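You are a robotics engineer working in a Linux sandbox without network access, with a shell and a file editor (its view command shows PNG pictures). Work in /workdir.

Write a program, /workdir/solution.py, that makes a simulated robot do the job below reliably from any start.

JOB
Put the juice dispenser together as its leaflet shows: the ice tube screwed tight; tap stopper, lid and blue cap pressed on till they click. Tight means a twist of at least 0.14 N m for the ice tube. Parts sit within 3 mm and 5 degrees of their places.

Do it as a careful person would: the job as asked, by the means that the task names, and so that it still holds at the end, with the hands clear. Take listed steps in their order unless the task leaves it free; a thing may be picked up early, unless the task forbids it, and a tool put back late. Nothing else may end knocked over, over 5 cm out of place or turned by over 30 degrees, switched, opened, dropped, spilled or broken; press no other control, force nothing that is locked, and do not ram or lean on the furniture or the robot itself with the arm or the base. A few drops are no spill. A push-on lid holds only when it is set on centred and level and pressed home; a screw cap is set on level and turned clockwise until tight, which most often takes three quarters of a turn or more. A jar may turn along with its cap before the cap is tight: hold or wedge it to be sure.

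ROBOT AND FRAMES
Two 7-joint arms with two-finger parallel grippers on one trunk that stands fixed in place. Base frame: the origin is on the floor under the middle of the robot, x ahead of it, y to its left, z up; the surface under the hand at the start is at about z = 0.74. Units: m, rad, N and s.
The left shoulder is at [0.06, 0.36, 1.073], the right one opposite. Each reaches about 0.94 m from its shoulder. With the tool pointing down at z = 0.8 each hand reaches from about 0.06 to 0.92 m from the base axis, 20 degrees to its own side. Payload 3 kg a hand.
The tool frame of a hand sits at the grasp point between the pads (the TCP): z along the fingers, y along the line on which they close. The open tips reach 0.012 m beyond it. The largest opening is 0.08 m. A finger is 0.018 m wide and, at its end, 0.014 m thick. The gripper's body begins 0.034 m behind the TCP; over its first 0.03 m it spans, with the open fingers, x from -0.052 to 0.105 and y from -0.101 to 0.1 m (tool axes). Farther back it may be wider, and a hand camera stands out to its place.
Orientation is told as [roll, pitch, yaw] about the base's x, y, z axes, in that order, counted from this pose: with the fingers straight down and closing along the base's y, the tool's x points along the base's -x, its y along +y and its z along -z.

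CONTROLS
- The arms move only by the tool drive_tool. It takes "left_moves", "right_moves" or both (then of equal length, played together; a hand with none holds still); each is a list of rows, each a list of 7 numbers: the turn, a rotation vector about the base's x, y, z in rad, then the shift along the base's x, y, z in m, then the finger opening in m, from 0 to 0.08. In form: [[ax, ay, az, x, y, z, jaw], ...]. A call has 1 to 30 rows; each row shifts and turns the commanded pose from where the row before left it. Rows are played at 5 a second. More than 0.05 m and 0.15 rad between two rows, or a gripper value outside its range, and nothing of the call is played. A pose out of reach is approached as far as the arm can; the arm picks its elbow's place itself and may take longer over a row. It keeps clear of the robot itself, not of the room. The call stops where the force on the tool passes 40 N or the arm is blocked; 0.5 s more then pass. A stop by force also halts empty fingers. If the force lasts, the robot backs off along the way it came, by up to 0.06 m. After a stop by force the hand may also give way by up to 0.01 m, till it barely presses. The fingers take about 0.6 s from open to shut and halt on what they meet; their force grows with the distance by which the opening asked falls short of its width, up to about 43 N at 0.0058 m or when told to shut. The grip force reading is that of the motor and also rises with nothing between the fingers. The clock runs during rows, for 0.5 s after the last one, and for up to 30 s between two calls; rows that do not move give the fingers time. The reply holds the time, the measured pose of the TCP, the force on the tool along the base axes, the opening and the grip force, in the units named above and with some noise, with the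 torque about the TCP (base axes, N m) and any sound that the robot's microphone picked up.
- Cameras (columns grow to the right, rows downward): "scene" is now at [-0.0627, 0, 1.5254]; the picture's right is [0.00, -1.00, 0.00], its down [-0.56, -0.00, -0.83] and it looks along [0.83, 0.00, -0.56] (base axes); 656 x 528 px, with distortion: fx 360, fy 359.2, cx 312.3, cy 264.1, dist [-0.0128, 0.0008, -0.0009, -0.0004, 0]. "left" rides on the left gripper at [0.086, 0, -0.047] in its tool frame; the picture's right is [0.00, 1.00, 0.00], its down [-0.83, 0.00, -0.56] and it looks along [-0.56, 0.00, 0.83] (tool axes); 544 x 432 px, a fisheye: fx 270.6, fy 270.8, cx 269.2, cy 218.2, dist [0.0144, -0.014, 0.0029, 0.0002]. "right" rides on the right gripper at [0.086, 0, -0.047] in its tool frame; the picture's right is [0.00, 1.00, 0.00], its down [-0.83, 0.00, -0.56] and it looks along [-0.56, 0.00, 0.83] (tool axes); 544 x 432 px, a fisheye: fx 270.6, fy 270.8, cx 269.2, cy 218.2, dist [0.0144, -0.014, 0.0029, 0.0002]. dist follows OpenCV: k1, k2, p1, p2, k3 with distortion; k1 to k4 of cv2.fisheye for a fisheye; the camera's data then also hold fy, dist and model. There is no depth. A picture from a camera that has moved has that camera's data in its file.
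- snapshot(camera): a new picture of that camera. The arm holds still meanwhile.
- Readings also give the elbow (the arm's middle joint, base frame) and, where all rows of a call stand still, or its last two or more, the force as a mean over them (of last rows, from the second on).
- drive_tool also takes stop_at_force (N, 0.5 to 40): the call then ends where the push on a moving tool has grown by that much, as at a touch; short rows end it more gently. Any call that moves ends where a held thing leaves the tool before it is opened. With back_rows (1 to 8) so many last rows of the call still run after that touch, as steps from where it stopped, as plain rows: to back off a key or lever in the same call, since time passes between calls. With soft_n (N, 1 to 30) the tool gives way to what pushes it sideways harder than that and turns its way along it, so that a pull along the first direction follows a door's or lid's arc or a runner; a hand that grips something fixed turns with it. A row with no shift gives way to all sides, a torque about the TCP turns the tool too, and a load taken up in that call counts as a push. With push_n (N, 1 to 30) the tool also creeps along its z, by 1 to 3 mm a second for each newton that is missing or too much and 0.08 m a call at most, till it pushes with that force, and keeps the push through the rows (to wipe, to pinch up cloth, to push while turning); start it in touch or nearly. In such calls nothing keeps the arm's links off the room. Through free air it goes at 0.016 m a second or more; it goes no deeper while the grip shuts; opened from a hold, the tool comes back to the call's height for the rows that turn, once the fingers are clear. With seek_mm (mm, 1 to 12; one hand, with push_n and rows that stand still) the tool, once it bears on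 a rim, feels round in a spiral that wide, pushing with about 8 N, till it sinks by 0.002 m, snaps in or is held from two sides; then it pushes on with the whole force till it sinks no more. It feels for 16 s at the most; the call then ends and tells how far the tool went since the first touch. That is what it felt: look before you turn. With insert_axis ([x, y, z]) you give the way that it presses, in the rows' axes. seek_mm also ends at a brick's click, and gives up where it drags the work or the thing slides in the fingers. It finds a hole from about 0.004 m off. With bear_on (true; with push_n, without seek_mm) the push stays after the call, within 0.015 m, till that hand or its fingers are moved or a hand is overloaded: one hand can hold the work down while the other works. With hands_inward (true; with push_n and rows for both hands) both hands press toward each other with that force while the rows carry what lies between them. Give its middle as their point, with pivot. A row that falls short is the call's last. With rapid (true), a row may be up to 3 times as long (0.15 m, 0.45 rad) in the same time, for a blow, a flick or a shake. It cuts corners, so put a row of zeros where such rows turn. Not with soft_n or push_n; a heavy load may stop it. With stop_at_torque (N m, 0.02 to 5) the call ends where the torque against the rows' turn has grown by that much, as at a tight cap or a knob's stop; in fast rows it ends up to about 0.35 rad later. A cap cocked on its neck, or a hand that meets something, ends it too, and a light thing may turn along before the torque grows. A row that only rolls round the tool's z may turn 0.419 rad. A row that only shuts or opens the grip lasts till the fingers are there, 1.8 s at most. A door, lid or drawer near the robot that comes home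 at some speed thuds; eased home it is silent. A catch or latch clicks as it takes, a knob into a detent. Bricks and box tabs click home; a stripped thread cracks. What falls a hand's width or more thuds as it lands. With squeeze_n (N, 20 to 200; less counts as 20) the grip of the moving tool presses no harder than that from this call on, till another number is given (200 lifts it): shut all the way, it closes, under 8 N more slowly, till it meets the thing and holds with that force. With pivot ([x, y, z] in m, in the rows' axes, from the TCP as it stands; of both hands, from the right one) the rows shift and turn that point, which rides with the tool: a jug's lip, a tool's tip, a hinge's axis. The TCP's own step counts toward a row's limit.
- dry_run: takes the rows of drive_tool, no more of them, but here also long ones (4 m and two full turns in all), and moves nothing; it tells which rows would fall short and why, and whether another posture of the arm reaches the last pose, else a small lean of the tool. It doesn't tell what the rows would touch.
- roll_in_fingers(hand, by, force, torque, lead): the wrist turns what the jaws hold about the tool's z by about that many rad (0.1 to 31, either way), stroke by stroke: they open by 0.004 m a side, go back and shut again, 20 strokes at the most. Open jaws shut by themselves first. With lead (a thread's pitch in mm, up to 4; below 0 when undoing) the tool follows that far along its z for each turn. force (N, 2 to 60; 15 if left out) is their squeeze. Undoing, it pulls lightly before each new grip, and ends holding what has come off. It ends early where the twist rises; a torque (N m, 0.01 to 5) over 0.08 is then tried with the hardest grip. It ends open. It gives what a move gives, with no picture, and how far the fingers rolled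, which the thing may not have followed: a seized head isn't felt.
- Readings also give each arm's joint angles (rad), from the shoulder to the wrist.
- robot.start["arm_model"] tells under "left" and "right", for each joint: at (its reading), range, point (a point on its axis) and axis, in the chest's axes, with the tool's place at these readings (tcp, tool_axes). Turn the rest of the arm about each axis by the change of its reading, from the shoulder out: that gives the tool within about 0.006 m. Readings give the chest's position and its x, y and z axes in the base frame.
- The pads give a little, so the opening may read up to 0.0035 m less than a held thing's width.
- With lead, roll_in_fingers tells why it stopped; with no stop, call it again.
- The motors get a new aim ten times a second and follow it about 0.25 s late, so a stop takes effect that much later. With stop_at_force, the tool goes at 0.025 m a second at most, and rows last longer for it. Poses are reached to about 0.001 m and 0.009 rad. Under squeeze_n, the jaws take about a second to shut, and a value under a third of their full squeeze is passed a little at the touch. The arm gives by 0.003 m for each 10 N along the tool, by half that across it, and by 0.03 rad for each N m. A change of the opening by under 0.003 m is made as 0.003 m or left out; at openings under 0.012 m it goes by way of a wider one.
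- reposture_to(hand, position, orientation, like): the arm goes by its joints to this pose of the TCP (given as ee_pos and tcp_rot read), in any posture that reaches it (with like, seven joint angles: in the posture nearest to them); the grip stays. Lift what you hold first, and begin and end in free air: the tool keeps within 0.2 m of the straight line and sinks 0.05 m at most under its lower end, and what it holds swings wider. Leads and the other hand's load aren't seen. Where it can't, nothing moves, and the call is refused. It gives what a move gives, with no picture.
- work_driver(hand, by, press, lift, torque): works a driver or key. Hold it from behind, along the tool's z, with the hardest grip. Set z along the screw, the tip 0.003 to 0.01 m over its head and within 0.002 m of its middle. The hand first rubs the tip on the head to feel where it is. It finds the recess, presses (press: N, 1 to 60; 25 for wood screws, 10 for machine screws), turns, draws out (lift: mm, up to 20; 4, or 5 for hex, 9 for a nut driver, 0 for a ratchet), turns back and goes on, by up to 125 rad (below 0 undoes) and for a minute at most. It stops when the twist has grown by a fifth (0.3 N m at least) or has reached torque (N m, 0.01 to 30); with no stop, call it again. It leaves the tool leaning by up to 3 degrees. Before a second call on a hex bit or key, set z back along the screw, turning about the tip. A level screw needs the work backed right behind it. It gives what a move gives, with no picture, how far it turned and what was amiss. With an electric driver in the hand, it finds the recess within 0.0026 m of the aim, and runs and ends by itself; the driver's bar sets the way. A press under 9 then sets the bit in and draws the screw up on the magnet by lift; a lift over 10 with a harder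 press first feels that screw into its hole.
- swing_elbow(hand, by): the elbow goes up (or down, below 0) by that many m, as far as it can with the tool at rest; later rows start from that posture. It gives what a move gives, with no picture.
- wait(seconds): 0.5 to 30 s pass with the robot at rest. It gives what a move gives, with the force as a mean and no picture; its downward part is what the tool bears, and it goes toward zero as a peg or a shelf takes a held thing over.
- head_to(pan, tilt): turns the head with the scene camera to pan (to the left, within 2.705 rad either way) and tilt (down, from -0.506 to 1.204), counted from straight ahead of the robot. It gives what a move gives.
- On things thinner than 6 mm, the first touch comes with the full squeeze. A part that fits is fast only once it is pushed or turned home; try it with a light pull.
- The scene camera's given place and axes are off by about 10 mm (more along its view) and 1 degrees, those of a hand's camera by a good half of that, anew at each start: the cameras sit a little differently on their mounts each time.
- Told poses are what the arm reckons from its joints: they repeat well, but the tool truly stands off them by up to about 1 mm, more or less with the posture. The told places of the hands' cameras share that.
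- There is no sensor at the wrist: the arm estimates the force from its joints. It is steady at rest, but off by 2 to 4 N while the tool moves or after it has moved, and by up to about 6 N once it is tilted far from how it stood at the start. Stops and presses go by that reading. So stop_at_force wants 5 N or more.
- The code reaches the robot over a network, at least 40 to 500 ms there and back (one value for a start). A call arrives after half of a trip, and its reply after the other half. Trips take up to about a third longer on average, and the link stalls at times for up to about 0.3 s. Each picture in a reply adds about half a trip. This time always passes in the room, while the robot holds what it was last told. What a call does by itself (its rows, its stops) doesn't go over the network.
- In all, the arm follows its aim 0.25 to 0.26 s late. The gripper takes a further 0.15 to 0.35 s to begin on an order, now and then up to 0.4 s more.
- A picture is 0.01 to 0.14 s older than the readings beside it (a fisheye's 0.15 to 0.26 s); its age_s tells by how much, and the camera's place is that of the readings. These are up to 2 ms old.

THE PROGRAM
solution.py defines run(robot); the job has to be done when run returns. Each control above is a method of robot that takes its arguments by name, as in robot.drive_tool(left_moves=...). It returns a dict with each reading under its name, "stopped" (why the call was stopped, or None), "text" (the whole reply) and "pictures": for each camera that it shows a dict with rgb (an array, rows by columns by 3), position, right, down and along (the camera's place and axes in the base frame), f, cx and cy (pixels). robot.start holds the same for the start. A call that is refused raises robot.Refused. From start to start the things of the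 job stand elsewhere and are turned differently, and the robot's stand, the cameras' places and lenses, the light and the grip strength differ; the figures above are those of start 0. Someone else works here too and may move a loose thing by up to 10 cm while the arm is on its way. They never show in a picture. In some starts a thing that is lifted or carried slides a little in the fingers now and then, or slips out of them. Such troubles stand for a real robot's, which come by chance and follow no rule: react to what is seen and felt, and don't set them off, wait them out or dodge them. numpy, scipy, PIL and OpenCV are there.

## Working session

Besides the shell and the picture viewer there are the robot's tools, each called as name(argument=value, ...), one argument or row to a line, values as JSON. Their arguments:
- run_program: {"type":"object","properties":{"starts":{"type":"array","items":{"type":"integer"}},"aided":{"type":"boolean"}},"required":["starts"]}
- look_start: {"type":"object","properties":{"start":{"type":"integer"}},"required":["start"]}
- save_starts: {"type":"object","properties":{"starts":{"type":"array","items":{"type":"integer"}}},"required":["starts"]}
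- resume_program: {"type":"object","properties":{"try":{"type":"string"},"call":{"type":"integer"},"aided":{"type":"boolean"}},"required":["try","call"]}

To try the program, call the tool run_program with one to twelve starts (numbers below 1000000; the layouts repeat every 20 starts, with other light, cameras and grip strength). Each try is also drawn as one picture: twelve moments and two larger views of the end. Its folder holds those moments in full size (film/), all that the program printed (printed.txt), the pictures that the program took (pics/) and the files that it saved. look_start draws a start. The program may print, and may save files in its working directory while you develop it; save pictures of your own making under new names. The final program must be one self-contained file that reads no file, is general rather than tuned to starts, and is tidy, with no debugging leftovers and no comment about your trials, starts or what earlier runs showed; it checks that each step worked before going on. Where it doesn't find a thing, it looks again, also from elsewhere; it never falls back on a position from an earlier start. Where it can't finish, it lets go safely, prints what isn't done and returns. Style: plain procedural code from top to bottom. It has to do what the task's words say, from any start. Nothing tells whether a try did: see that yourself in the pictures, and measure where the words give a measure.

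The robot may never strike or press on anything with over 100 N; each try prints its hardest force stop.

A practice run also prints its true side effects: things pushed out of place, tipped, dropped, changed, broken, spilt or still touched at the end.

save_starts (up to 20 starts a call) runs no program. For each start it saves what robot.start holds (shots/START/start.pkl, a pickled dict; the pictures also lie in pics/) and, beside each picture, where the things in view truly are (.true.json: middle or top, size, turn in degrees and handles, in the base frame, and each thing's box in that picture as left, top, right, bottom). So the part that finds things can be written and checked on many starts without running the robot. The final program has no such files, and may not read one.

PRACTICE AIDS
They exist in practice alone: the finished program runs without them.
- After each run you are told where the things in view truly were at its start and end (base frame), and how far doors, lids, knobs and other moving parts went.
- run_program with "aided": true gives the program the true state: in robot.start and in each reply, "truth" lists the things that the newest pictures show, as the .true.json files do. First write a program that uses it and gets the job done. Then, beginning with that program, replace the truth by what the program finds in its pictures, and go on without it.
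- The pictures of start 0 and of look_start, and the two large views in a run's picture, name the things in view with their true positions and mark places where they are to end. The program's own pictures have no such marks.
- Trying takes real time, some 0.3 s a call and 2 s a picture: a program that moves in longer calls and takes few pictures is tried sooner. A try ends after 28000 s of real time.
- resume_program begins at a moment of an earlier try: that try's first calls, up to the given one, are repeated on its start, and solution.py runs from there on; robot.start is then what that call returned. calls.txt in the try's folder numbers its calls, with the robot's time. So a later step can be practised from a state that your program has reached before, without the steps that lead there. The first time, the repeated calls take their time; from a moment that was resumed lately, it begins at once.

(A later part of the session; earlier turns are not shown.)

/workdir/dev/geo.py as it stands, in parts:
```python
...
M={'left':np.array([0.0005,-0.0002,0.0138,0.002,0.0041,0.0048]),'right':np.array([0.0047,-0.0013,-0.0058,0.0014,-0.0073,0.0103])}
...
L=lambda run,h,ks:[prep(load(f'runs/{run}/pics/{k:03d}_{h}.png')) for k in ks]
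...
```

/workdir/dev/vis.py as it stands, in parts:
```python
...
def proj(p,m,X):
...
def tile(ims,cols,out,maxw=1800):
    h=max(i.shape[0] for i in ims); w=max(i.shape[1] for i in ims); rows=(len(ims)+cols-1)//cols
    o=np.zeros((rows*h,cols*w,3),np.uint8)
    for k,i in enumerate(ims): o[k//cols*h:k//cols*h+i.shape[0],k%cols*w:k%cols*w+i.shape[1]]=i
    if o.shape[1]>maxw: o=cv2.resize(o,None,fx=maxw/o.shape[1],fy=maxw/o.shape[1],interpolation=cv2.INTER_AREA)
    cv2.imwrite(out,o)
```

```bash
cd /workdir; cat dev/vis.py; cat dev/view.py; cat dev/geo.py | head -120; cat dev/ba.py | head -120
```

```text
import numpy as np, cv2, json, glob
from scipy.spatial.transform import Rotation as Rot
from scipy.optimize import least_squares
from scipy.ndimage import map_coordinates, gaussian_filter1d
def load(f):
    d=json.load(open(f[:-4]+'.json'))
    for k in ('position','right','down','along','dist'): d[k]=np.array(d[k],float)
    d['rgb']=cv2.imread(f)[:,:,::-1].copy(); d['file']=f
    d['cam']='left' if 'left' in f.split('/')[-1] else 'right' if 'right' in f.split('/')[-1] else 'scene'
    return d
def frame(p,m):
    A=np.column_stack([p['right'],p['down'],p['along']])
    U,_,V=np.linalg.svd(A); A=U@V
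    return p['position']+A@m[:3], A@Rot.from_rotvec(m[3:6]).as_matrix()
def proj(p,m,X):
    c,A=frame(p,m); q=(np.asarray(X)-c)@A; k=p['dist']
    fs=1+(m[6] if len(m)>6 else 0); o=m[7:9] if len(m)>8 else (0,0)
    if p['model']=='fisheye':
        r=np.hypot(q[...,0],q[...,1])+1e-12; t=np.arctan2(r,q[...,2]); t2=t*t
        s=t*(1+t2*(k[0]+t2*(k[1]+t2*(k[2]+t2*k[3]))))/r
        x,y=q[...,0]*s,q[...,1]*s
    else:
        a,b=q[...,0]/q[...,2],q[...,1]/q[...,2]; r2=a*a+b*b
        s=1+r2*(k[0]+r2*(k[1]+r2*k[4]))
        x=a*s+2*k[2]*a*b+k[3]*(r2+2*a*a); y=b*s+k[2]*(r2+2*b*b)+2*k[3]*a*b
    return np.stack([p['f']*fs*x+p['cx']+o[0],p['fy']*fs*y+p['cy']+o[1]],-1)
def ray(p,m,uv):
    c,A=frame(p,m); uv=np.asarray(uv,float); k=p['dist']
    x=(uv[...,0]-p['cx'])/p['f']; y=(uv[...,1]-p['cy'])/p['fy']
    d=np.hypot(x,y)+1e-12; t=d.copy()
    if p['model']=='fisheye':
        for _ in range(6): t2=t*t; t=d/(1+t2*(k[0]+t2*(k[1]+t2*(k[2]+t2*k[3]))))
        v=np.stack([np.sin(t)*x/d,np.sin(t)*y/d,np.cos(t)],-1)
    else:
        for _ in range(6): t2=t*t; t=d/(1+t2*(k[0]+t2*k[1]))
        v=np.stack([t*x/d,t*y/d,np.ones_like(t)],-1); v/=np.linalg.norm(v,axis=-1,keepdims=True)
    return c,v@A.T
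def circ(c,r,n=72,a=None):
    a=np.arange(n)*2*np.pi/n if a is None else a
    return np.asarray(c)+r*np.stack([np.cos(a),np.sin(a),0*a],-1)
def tri(obs):
    M=np.zeros((3,3)); b=np.zeros(3)
    for c,v in obs:
        P=np.eye(3)-np.outer(v,v); M+=P; b+=P@c
    X=np.linalg.solve(M,b)
    return X,[np.linalg.norm(np.cross(X-c,v)) for c,v in obs]
def overlay(p,m,curves,sc=3,crop=None):
    im=cv2.resize(p['rgb'][:,:,::-1],None,fx=sc,fy=sc,interpolation=cv2.INTER_CUBIC)
    allu=[]
    for X in curves:
        u=(proj(p,m,X)+0.5)*sc-0.5; allu.append(u)
        for q in u:
            if np.all(np.abs(q)<1e4): cv2.circle(im,(int(round(q[0]*4)),int(round(q[1]*4))),4,(0,255,0),-1,cv2.LINE_AA,2)
    if crop:
        u=np.vstack(allu); lo=np.maximum(u.min(0)-crop,0).astype(int); hi=(u.max(0)+crop).astype(int)
        im=im[lo[1]:hi[1],lo[0]:hi[0]]
    return im[::-1,::-1].copy() if p['cam']!='scene' else im
def tile(ims,cols,out,maxw=1800):
    h=max(i.shape[0] for i in ims); w=max(i.shape[1] for i in ims); rows=(len(ims)+cols-1)//cols
    o=np.zeros((rows*h,cols*w,3),np.uint8)
    for k,i in enumerate(ims): o[k//cols*h:k//cols*h+i.shape[0],k%cols*w:k%cols*w+i.shape[1]]=i
    if o.shape[1]>maxw: o=cv2.resize(o,None,fx=maxw/o.shape[1],fy=maxw/o.shape[1],interpolation=cv2.INTER_AREA)
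    cv2.imwrite(out,o)
import sys, cv2, numpy as np
# usage: view.py out scale cols files...   (hand pictures are turned upright)
out, sc, cols = sys.argv[1], float(sys.argv[2]), int(sys.argv[3])
ims=[]
for f in sys.argv[4:]:
    crop=None
    if ':' in f: f,c=f.split(':'); crop=list(map(int,c.split(',')))
    im=cv2.imread(f)
    if crop: im=im[crop[1]:crop[3],crop[0]:crop[2]]
    if 'left' in f or 'right' in f: im=im[::-1,::-1]
    im=cv2.resize(im,None,fx=sc,fy=sc,interpolation=cv2.INTER_CUBIC)
    cv2.putText(im,f.split('/')[-1],(5,15),0,0.5,(0,255,255),1)
    ims.append(im)
h=max(i.shape[0] for i in ims); w=max(i.shape[1] for i in ims)
rows=(len(ims)+cols-1)//cols
o=np.zeros((rows*h,cols*w,3),np.uint8)
for k,i in enumerate(ims): o[k//cols*h:k//cols*h+i.shape[0],k%cols*w:k%cols*w+i.shape[1]]=i
cv2.imwrite(out,o)
import sys; sys.path.insert(0,'dev')
from vis import *
from scipy.optimize import minimize
from scipy.ndimage import maximum_filter
M={'left':np.array([0.0005,-0.0002,0.0138,0.002,0.0041,0.0048]),'right':np.array([0.0047,-0.0013,-0.0058,0.0014,-0.0073,0.0103])}
def prep(p):
    im=np.sqrt(p['rgb'].astype(np.float32))*16
    im=cv2.GaussianBlur(im,(0,0),0.6)
    p['gx']=cv2.Sobel(im,cv2.CV_32F,1,0)/8; p['gy']=cv2.Sobel(im,cv2.CV_32F,0,1)/8
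    return p
def samp(im,u):
    sh=u.shape[:-1]; u=u.reshape(-1,2).astype(np.float32); out=[]
    n=len(u); pad=(-n)%1000; u=np.vstack([u,np.zeros((pad,2),np.float32)]).reshape(-1,1000,2)
    return cv2.remap(im,u,None,cv2.INTER_CUBIC).reshape(-1,3)[:n].reshape(*sh,3)
def strength(pics,c,r,z,n=60,M=M):
    a=np.arange(n)*2*np.pi/n; tot=0
    r=np.asarray(r)[...,None]; z=np.asarray(z)[...,None]
    for p in pics:
        f=lambda a: proj(p,M[p['cam']],np.stack([c[0]+r*np.cos(a),c[1]+r*np.sin(a),z+0*a],-1))
        u=f(a); t=f(a+0.01)-u; t/=np.linalg.norm(t,axis=-1,keepdims=True)+1e-12
        g=samp(p['gx'],u)*t[...,1:]-samp(p['gy'],u)*t[...,:1]
        tot=tot+np.sqrt(np.linalg.norm(g,axis=-1)).mean(-1)
    return tot/len(pics)
def profile(name,pics,c,rr,zr,top=7):
    R,Z=np.meshgrid(np.arange(*rr,0.0005),np.arange(*zr,0.0005))
    for it in range(2):
        H=strength(pics,c,R,Z,40); k=np.unravel_index(H.argmax(),H.shape)
        s=minimize(lambda x:-strength(pics,x[:2]/1000,x[2]/1000,x[3]/1000),np.array([c[0],c[1],R[k],Z[k]])*1000,method='Powell',options=dict(xtol=0.01,direc=np.eye(4)*0.5),bounds=[(v*1000-4,v*1000+4) for v in (c[0],c[1],R[k],Z[k])]); c=s.x[:2]/1000
    H=strength(pics,c,R,Z); pk=np.argwhere((H==maximum_filter(H,3)))
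    pk=sorted(pk,key=lambda k:-H[tuple(k)])[:top]
    print(name,c.round(4))
    out=[]
    for k in pk:
        k=tuple(k); s=minimize(lambda x:-strength(pics,c,x[0]/1000,x[1]/1000),[R[k]*1000,Z[k]*1000],method='Nelder-Mead',options=dict(initial_simplex=np.array([R[k],Z[k]])*1000+np.array([[0,0],[.3,0],[0,.3]]),xatol=0.02))
        out.append('r %.1f z %.1f (%.2f)'%(s.x[0],s.x[1]-740,-s.fun))
    print('    ','; '.join(out))
    im=cv2.resize(cv2.applyColorMap(np.uint8(255*(H-H.min())/(H.max()-H.min()))[::-1],cv2.COLORMAP_TURBO),None,fx=3,fy=3,interpolation=cv2.INTER_NEAREST)
    cv2.putText(im,name,(2,12),0,0.45,(255,255,255),1)
    return im
L=lambda run,h,ks:[prep(load(f'runs/{run}/pics/{k:03d}_{h}.png')) for k in ks]
if __name__=='__main__':
    st=L('006_start3','left',[21,25,28,32,36,39])+L('004_start3','left',[4,9,14,19])
    tk=L('006_start3','left',[45,48,52])+L('004_start3','left',[25,30,34,41,46])
    pt=L('006_start3','right',[57,61,65,68,72,76])+L('004_start3','right',[53,58,63,67,72,77])
    ims=[profile('stand',st,[0.615,0.116],(0.045,0.075),(0.83,0.875)),
    profile('standfoot',st,[0.615,0.116],(0.045,0.075),(0.74,0.77),3),
    profile('ring',st,[0.521,0.116],(0.02,0.04),(0.74,0.77),5),
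    profile('tanktop',tk,[0.575,0.470],(0.05,0.07),(0.865,0.89),3),
    profile('tankbot',tk,[0.575,0.470],(0.045,0.07),(0.735,0.76),3),
    profile('stud',tk,[0.575,0.470],(0.002,0.012),(0.74,0.77),3),
    profile('tap',tk,[0.481,0.466],(0.003,0.02),(0.74,0.79),5),
    profile('tube',tk,[0.618,0.351],(0.012,0.025),(0.90,0.92),3),
    profile('lid',pt,[0.606,-0.055],(0.015,0.07),(0.74,0.78)),
    profile('cup',pt,[0.447,-0.052],(0.02,0.035),(0.74,0.77),4),
    profile('grid',pt,[0.457,-0.146],(0.02,0.035),(0.76,0.785),4),
    profile('stopper',pt,[0.522,-0.106],(0.005,0.02),(0.74,0.785),5),
    profile('cap',pt,[0.579,-0.181],(0.018,0.03),(0.74,0.77),4)]
    tile(ims,5,'dev/a.png',1400)
import sys; sys.path.insert(0,'dev')
from vis import *
def calib(pics,full=False):
    sift=cv2.SIFT_create(contrastThreshold=0.01); F=[]
    for p in pics:
        g=cv2.cvtColor(p['rgb'],cv2.COLOR_RGB2GRAY); g=cv2.resize(g,None,fx=2,fy=2,interpolation=cv2.INTER_CUBIC)
        k,d=sift.detectAndCompute(g,None); u=(np.array([x.pt for x in k])-0.25+0.5)/2-0.5
        F.append((u,d))
    M=[]
    for i in range(len(pics)):
        for j in range(i):
            ms=[a for a,b in cv2.BFMatcher().knnMatch(F[i][1],F[j][1],k=2) if a.distance<0.7*b.distance]
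            ui=F[i][0][[a.queryIdx for a in ms]]; uj=F[j][0][[a.trainIdx for a in ms]]
            ok=np.linalg.norm(ui-uj,axis=1)>4
            if ok.sum()>3: M.append((i,j,ui[ok],uj[ok]))
    def res(x):
        out=[]
        for i,j,ui,uj in M:
            P=[]
            for p in (pics[i],pics[j]):
                q=dict(p)
                if len(x)>6: q['f']=p['f']*(1+x[6]); q['fy']=p['fy']*(1+x[6]); q['cx']=p['cx']+x[7]*270; q['cy']=p['cy']+x[8]*270
                P.append(q)
            ci,vi=ray(P[0],x,ui); cj,vj=ray(P[1],x,uj); b=(ci-cj)/np.linalg.norm(ci-cj)
            ni=np.cross(b,vi); nj=np.cross(b,vj)
            out.append(270*np.sum(ni*vj,1)/np.sqrt((ni**2).sum(1)+(nj**2).sum(1)))
        return np.concatenate(out)
    x=np.zeros(9 if full else 6)
    for fs in (5,2,0.7,0.4): s=least_squares(res,x,loss='cauchy',f_scale=fs,x_scale=0.01); x=s.x
    r=res(x); print(len(r),(abs(r)<1).sum(),np.median(abs(r)),x.round(4))
    return x
if __name__=='__main__':
    for h in ('left','right'):
        pics=[load(f) for f in sorted(glob.glob(f'{sys.argv[1]}/pics/*_{h}.png'))]
        if len(pics)>3: calib(pics); calib(pics,True)
```

```bash
cd /workdir; ls runs/009_start1/pics | tr '\n' ' '; echo; ls runs/006_start3/pics | tr '\n' ' '; ls shots/0 shots/0/pics; python3 dev/view.py dev/a.png 0.75 3 shots/0/pics/*scene.png shots/2/pics/*scene.png shots/5/pics/*scene.png shots/9/pics/*scene.png shots/12/pics/*scene.png shots/17/pics/*scene.png
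```

```text
000_left.json 000_left.png 000_right.json 000_right.png 000_scene.json 000_scene.png 004_left.json 004_left.png 010_left.json 010_left.png 012_scene.json 012_scene.png 015_scene.json 015_scene.png 019_scene.json 019_scene.png 025_right.json 025_right.png 029_right.json 029_right.png 032_right.json 032_right.png 033_right.json 033_right.png 036_right.json 036_right.png 040_right.json 040_right.png 042_right.json 042_right.png 047_right.json 047_right.png 050_right.json 050_right.png 055_right.json 055_right.png 058_right.json 058_right.png 059_right.json 059_right.png 062_right.json 062_right.png 066_right.json 066_right.png 068_right.json 068_right.png 073_right.json 073_right.png 078_left.json 078_left.png 082_left.json 082_left.png 086_left.json 086_left.png 087_left.json 087_left.png 092_left.json 092_left.png 098_left.json 098_left.png 101_left.json 101_left.png 106_right.json 106_right.png 110_right.json 110_right.png 114_right.json 114_right.png 115_right.json 115_right.png 118_right.json 118_right.png 123_right.json 123_right.png 126_right.json 126_right.png 128_right.json 128_right.png 132_right.json 132_right.png 137_left.json 137_left.png 141_left.json 141_left.png 144_left.json 144_left.png 145_left.json 145_left.png 149_left.json 149_left.png 153_left.json 153_left.png 156_left.json 156_left.png 
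000_left.json 000_left.png 000_right.json 000_right.png 000_scene.json 000_scene.png 005_left.json 005_left.png 006_scene.json 006_scene.png 009_left.json 009_left.png 014_left.json 014_left.png 021_left.json 021_left.png 025_left.json 025_left.png 028_left.json 028_left.png 032_left.json 032_left.png 036_left.json 036_left.png 039_left.json 039_left.png 045_left.json 045_left.png 048_left.json 048_left.png 052_left.json 052_left.png 057_right.json 057_right.png 061_right.json 061_right.png 065_right.json 065_right.png 068_right.json 068_right.png 072_right.json 072_right.png 076_right.json 076_right.png shots/0:
pics
start.pkl

shots/0/pics:
000_left.json
000_left.png
000_left.true.json
000_right.json
000_right.png
000_right.true.json
000_scene.json
000_scene.png
000_scene.true.json
```

View /workdir/dev/a.png

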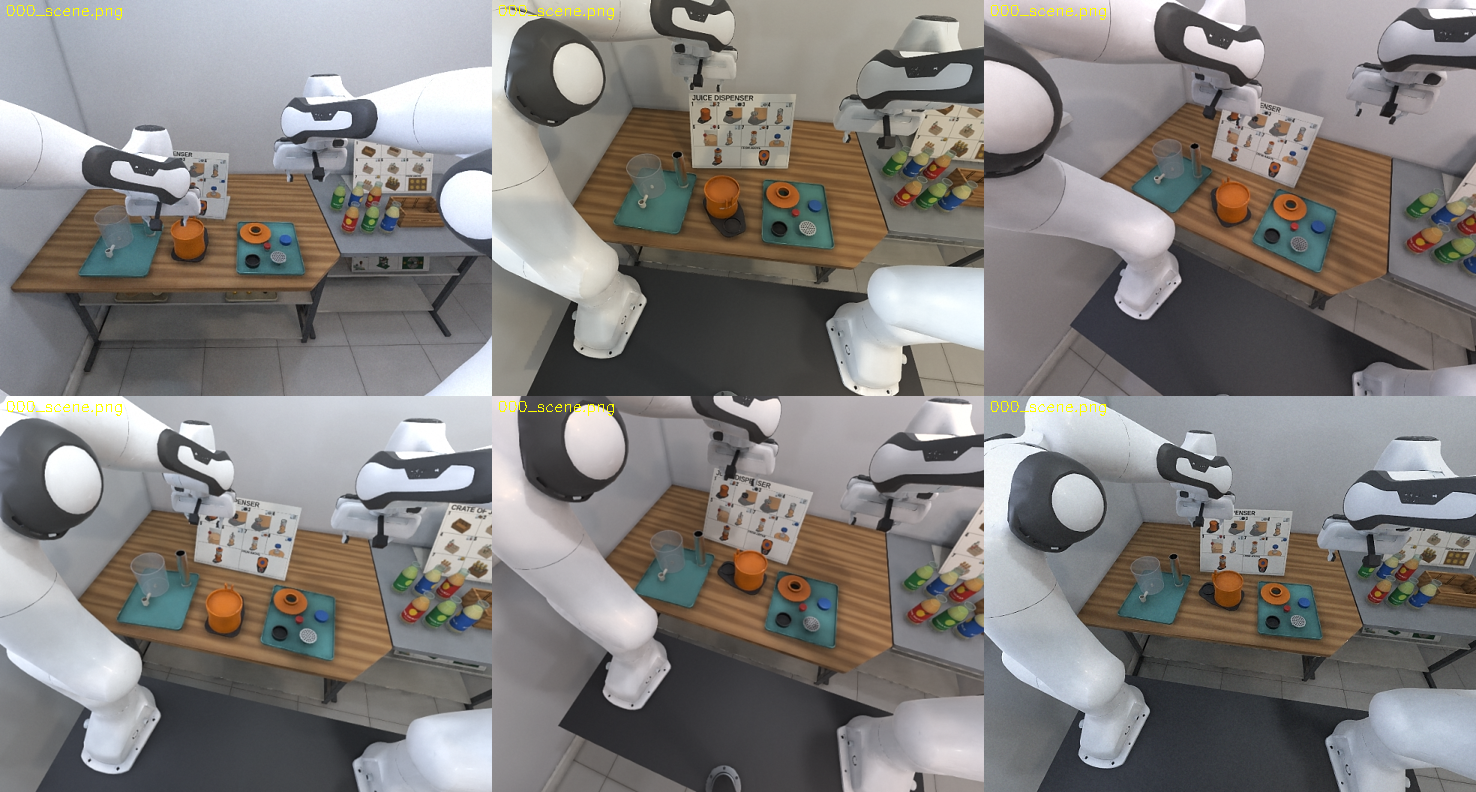

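```bash
cd /workdir; P=runs/009_start1/pics; python3 dev/view.py dev/a.png 0.72 4 $P/004_left.png $P/010_left.png $P/025_right.png $P/032_right.png $P/036_right.png $P/047_right.png $P/058_right.png $P/062_right.png $P/073_right.png $P/078_left.png $P/086_left.png $P/092_left.png; python3 dev/view.py dev/b.png 0.72 4 $P/101_left.png $P/106_right.png $P/114_right.png $P/118_right.png $P/123_right.png $P/132_right.png $P/137_left.png $P/144_left.png $P/149_left.png $P/153_left.png; ls runs/010_start1/pics | grep png | tr '\n' ' '
```

```text
158_scene.png 162_scene.png 165_scene.png 168_scene.png 171_scene.png 174_left.png 178_right.png 180_right.png 184_right.png 185_right.png 188_right.png 192_right.png 195_right.png 197_right.png 200_right.png 204_right.png 209_right.png 212_right.png 213_right.png 216_right.png 220_right.png 222_right.png 225_right.png 228_right.png 
```

View /workdir/dev/a.png

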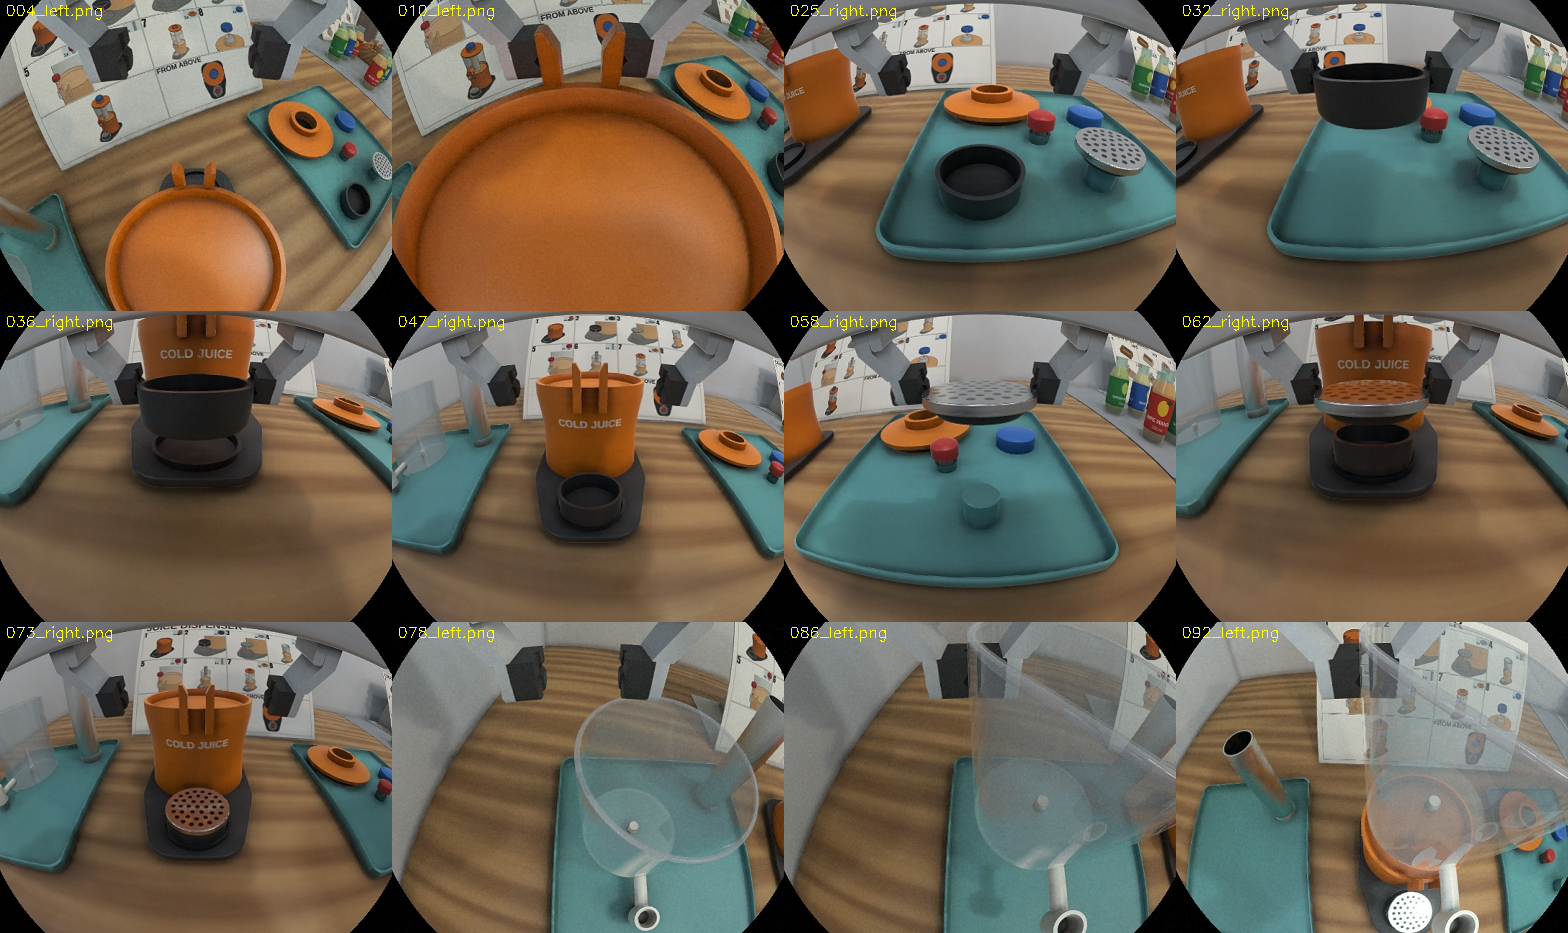

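View /workdir/dev/b.png

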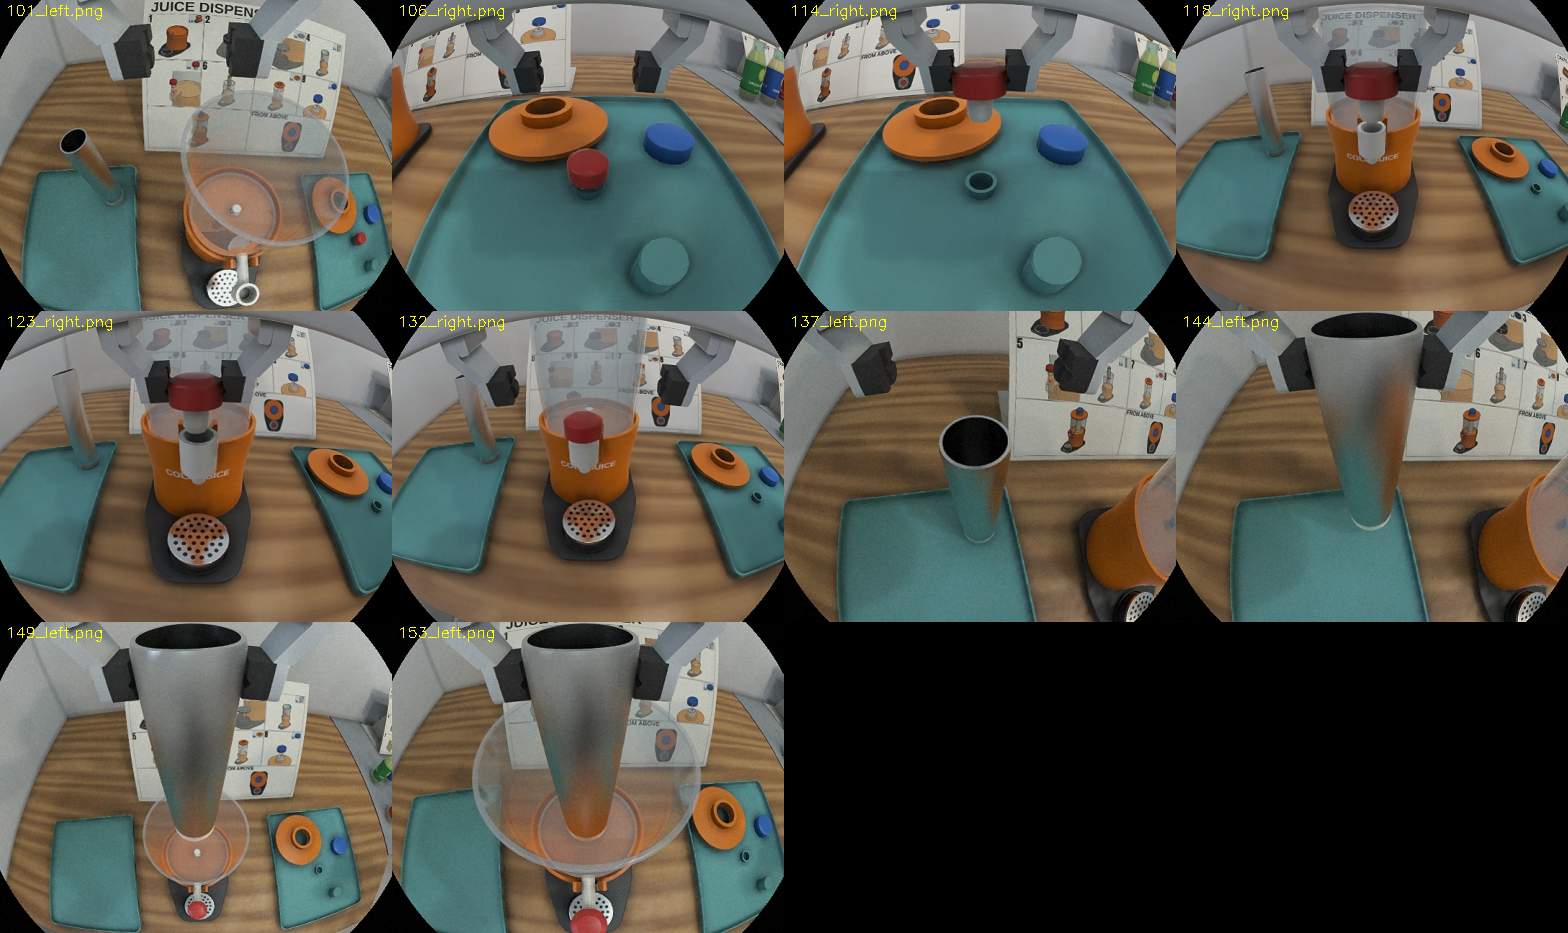

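```bash
cd /workdir; P=runs/010_start1/pics; python3 dev/view.py dev/a.png 0.72 4 $P/174_left.png $P/178_right.png $P/184_right.png $P/188_right.png $P/192_right.png $P/200_right.png $P/204_right.png $P/212_right.png $P/216_right.png $P/220_right.png $P/225_right.png $P/228_right.png; cat runs/010_start1/pics/184_right.json; cat shots/0/pics/000_scene.true.json | head -c 2500
```

```text
{"position": [0.4874, -0.1725, 0.8828], "right": [-0.4754, 0.8798, 0.0022], "down": [0.7278, 0.392, 0.5626], "along": [0.4941, 0.2691, -0.8267], "f": 270.6, "cx": 269.2, "cy": 218.2, "fy": 270.8, "dist": [0.0144, -0.014, 0.0029, 0.0002], "model": "fisheye", "age_s": 0.229}{"time_s": 0.0, "things": [{"name": "dispenser stand", "centre": [0.761, 0.157, 0.808], "size": [0.132, 0.202, 0.137], "yaw": 82.0, "tilt": 0, "foot_top_z": [0.74, 0.877], "box": [228, 287, 278, 350]}, {"name": "drip cup", "centre": [0.653, -0.084, 0.754], "size": [0.058, 0.058, 0.02], "yaw": -92.0, "tilt": 0, "foot_top_z": [0.744, 0.764], "box": [327, 338, 348, 359]}, {"name": "drip grid", "centre": [0.652, -0.179, 0.773], "size": [0.058, 0.058, 0.011], "yaw": -92.0, "tilt": 0, "foot_top_z": [0.768, 0.779], "box": [361, 335, 382, 352]}, {"name": "dispenser tank", "centre": [0.757, 0.461, 0.811], "size": [0.124, 0.17, 0.135], "yaw": -91.0, "tilt": 0, "foot_top_z": [0.744, 0.879], "handles": [[0.779, 0.4, 0.871]], "box": [125, 273, 178, 344]}, {"name": "tap stopper", "centre": [0.721, -0.146, 0.759], "size": [0.028, 0.028, 0.031], "yaw": -92.0, "tilt": 0, "foot_top_z": [0.744, 0.775], "box": [351, 323, 361, 333]}, {"name": "ice tube", "centre": [0.818, 0.339, 0.828], "size": [0.04, 0.04, 0.168], "yaw": -91.0, "tilt": 0, "foot_top_z": [0.744, 0.912], "box": [189, 288, 208, 316]}, {"name": "dispenser lid", "centre": [0.81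, -0.106, 0.759], "size": [0.13, 0.13, 0.03], "yaw": -92.0, "tilt": 0, "foot_top_z": [0.744, 0.774], "handles": [[0.81, -0.106, 0.768]], "box": [320, 297, 361, 325]}, {"name": "ice tube cap", "centre": [0.768, -0.228, 0.753], "size": [0.05, 0.05, 0.018], "yaw": -92.0, "tilt": 0, "foot_top_z": [0.744, 0.762], "box": [373, 313, 389, 328]}, {"name": "dispenser parts tray", "centre": [0.74, -0.152, 0.754], "size": [0.25, 0.29, 0.028], "yaw": -92.0, "tilt": 0, "foot_top_z": [0.74, 0.768], "box": [315, 295, 407, 368]}, {"name": "dispenser tank tray", "centre": [0.735, 0.421, 0.747], "size": [0.25, 0.29, 0.014], "yaw": -91.0, "tilt": 0, "foot_top_z": [0.74, 0.754], "box": [104, 297, 218, 371]}]}
```

View /workdir/dev/a.png

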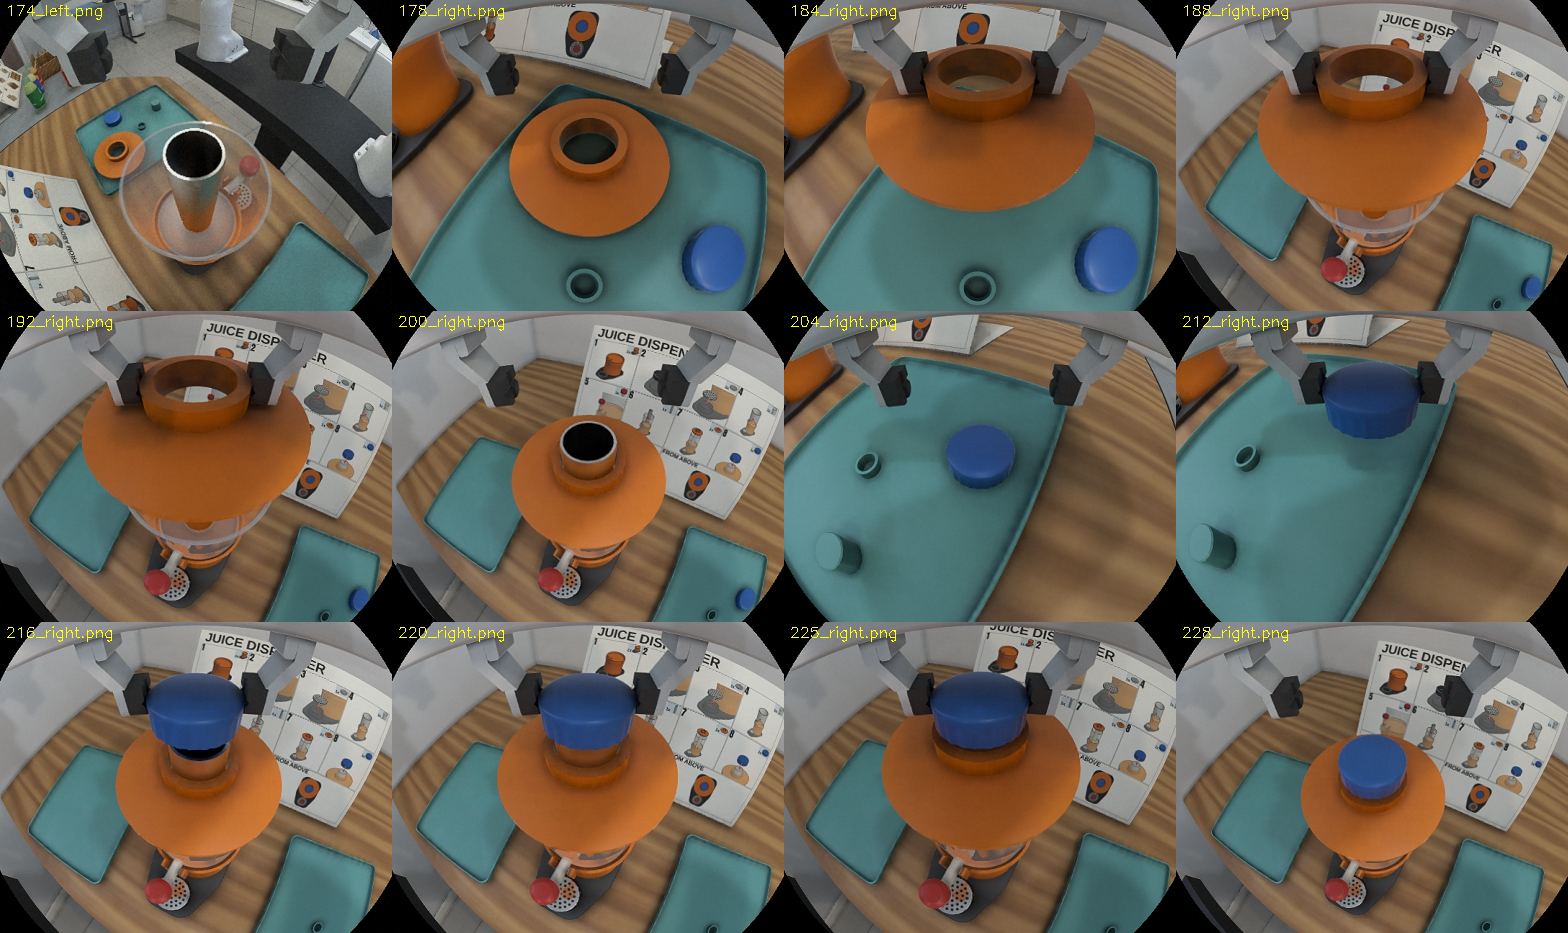

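```bash
cd /workdir; cat > dev/ortho.py <<'E'
import sys; sys.path.insert(0,'dev')
from geo import *
def ortho(p,m,c,z,half=0.15,step=0.0005,a=np.pi):
    g=np.arange(-half,half,step); V,U=np.meshgrid(-g,g)   # rows: along facing (down), cols: left-right
    f=np.array([np.cos(a),np.sin(a)]); l=np.array([-f[1],f[0]])
    xy=np.asarray(c)+U[...,None]*f-V[...,None]*l
    X=np.dstack([xy,np.full(U.shape,z)]); u=proj(p,m,X).astype(np.float32)
    im=cv2.remap(p['rgb'][:,:,::-1].copy(),u,None,cv2.INTER_CUBIC)
    return im
if __name__=='__main__':
    st=L('006_start3','left',[21,25,28,32,36,39])
    ims=[]
    for p in st:
        im=ortho(p,M['left'],[0.615-0.035,0.116],0.752,0.125,0.0005)
        im=np.uint8(255*(im/255.)**0.6)
        for k in range(10,500,40):
            for j in range(10,500,40): im[k,j]=(0,255,0)
        ims.append(im)
    tile(ims,3,'dev/a.png',1500)
E
python3 dev/ortho.py; grep -n "stand" runs/006_start3/printed.txt | head -5; cat runs/006_start3/calls.txt | tail -3; ls -la --time-style=full-iso runs/009_start1 runs/009_start1/pics | sed -n '1,14p'; ls -la --time-style=full-iso runs/009_start1/pics | tail -2; tail -2 runs/009_start1/calls.txt
```

```text
60 89.8 s wait
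61 90.1 s snapshot
62 92.2 s drive_tool
runs/009_start1:
total 1304
drwxr-xr-x  4 agent agent    4096 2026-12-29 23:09:26.481454794 +0000 .
drwxr-xr-x 14 agent agent    4096 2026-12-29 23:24:18.825487408 +0000 ..
-rw-r--r--  1 agent agent    2800 1970-01-01 00:00:00.000000000 +0000 calls.txt
drwxr-xr-x  2 agent agent    4096 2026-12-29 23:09:26.465454793 +0000 film
-rw-r--r--  1 agent agent 1297347 1970-01-01 00:00:00.000000000 +0000 film.png
drwxr-xr-x  2 agent agent    4096 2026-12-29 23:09:04.047010195 +0000 pics
-rw-r--r--  1 agent agent    7749 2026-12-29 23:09:04.057453974 +0000 printed.txt
-rw-r--r--  1 agent agent    7255 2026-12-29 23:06:55.532746135 +0000 solution.py

runs/009_start1/pics:
total 16044
drwxr-xr-x 2 agent agent   4096 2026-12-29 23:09:04.047010195 +0000 .
-rw-r--r-- 1 agent agent    272 1970-01-01 00:00:00.000000000 +0000 156_left.json
-rw-r--r-- 1 agent agent 378914 1970-01-01 00:00:00.000000000 +0000 156_left.png
134 137.7 s drive_tool
135 137.8 s snapshot
```

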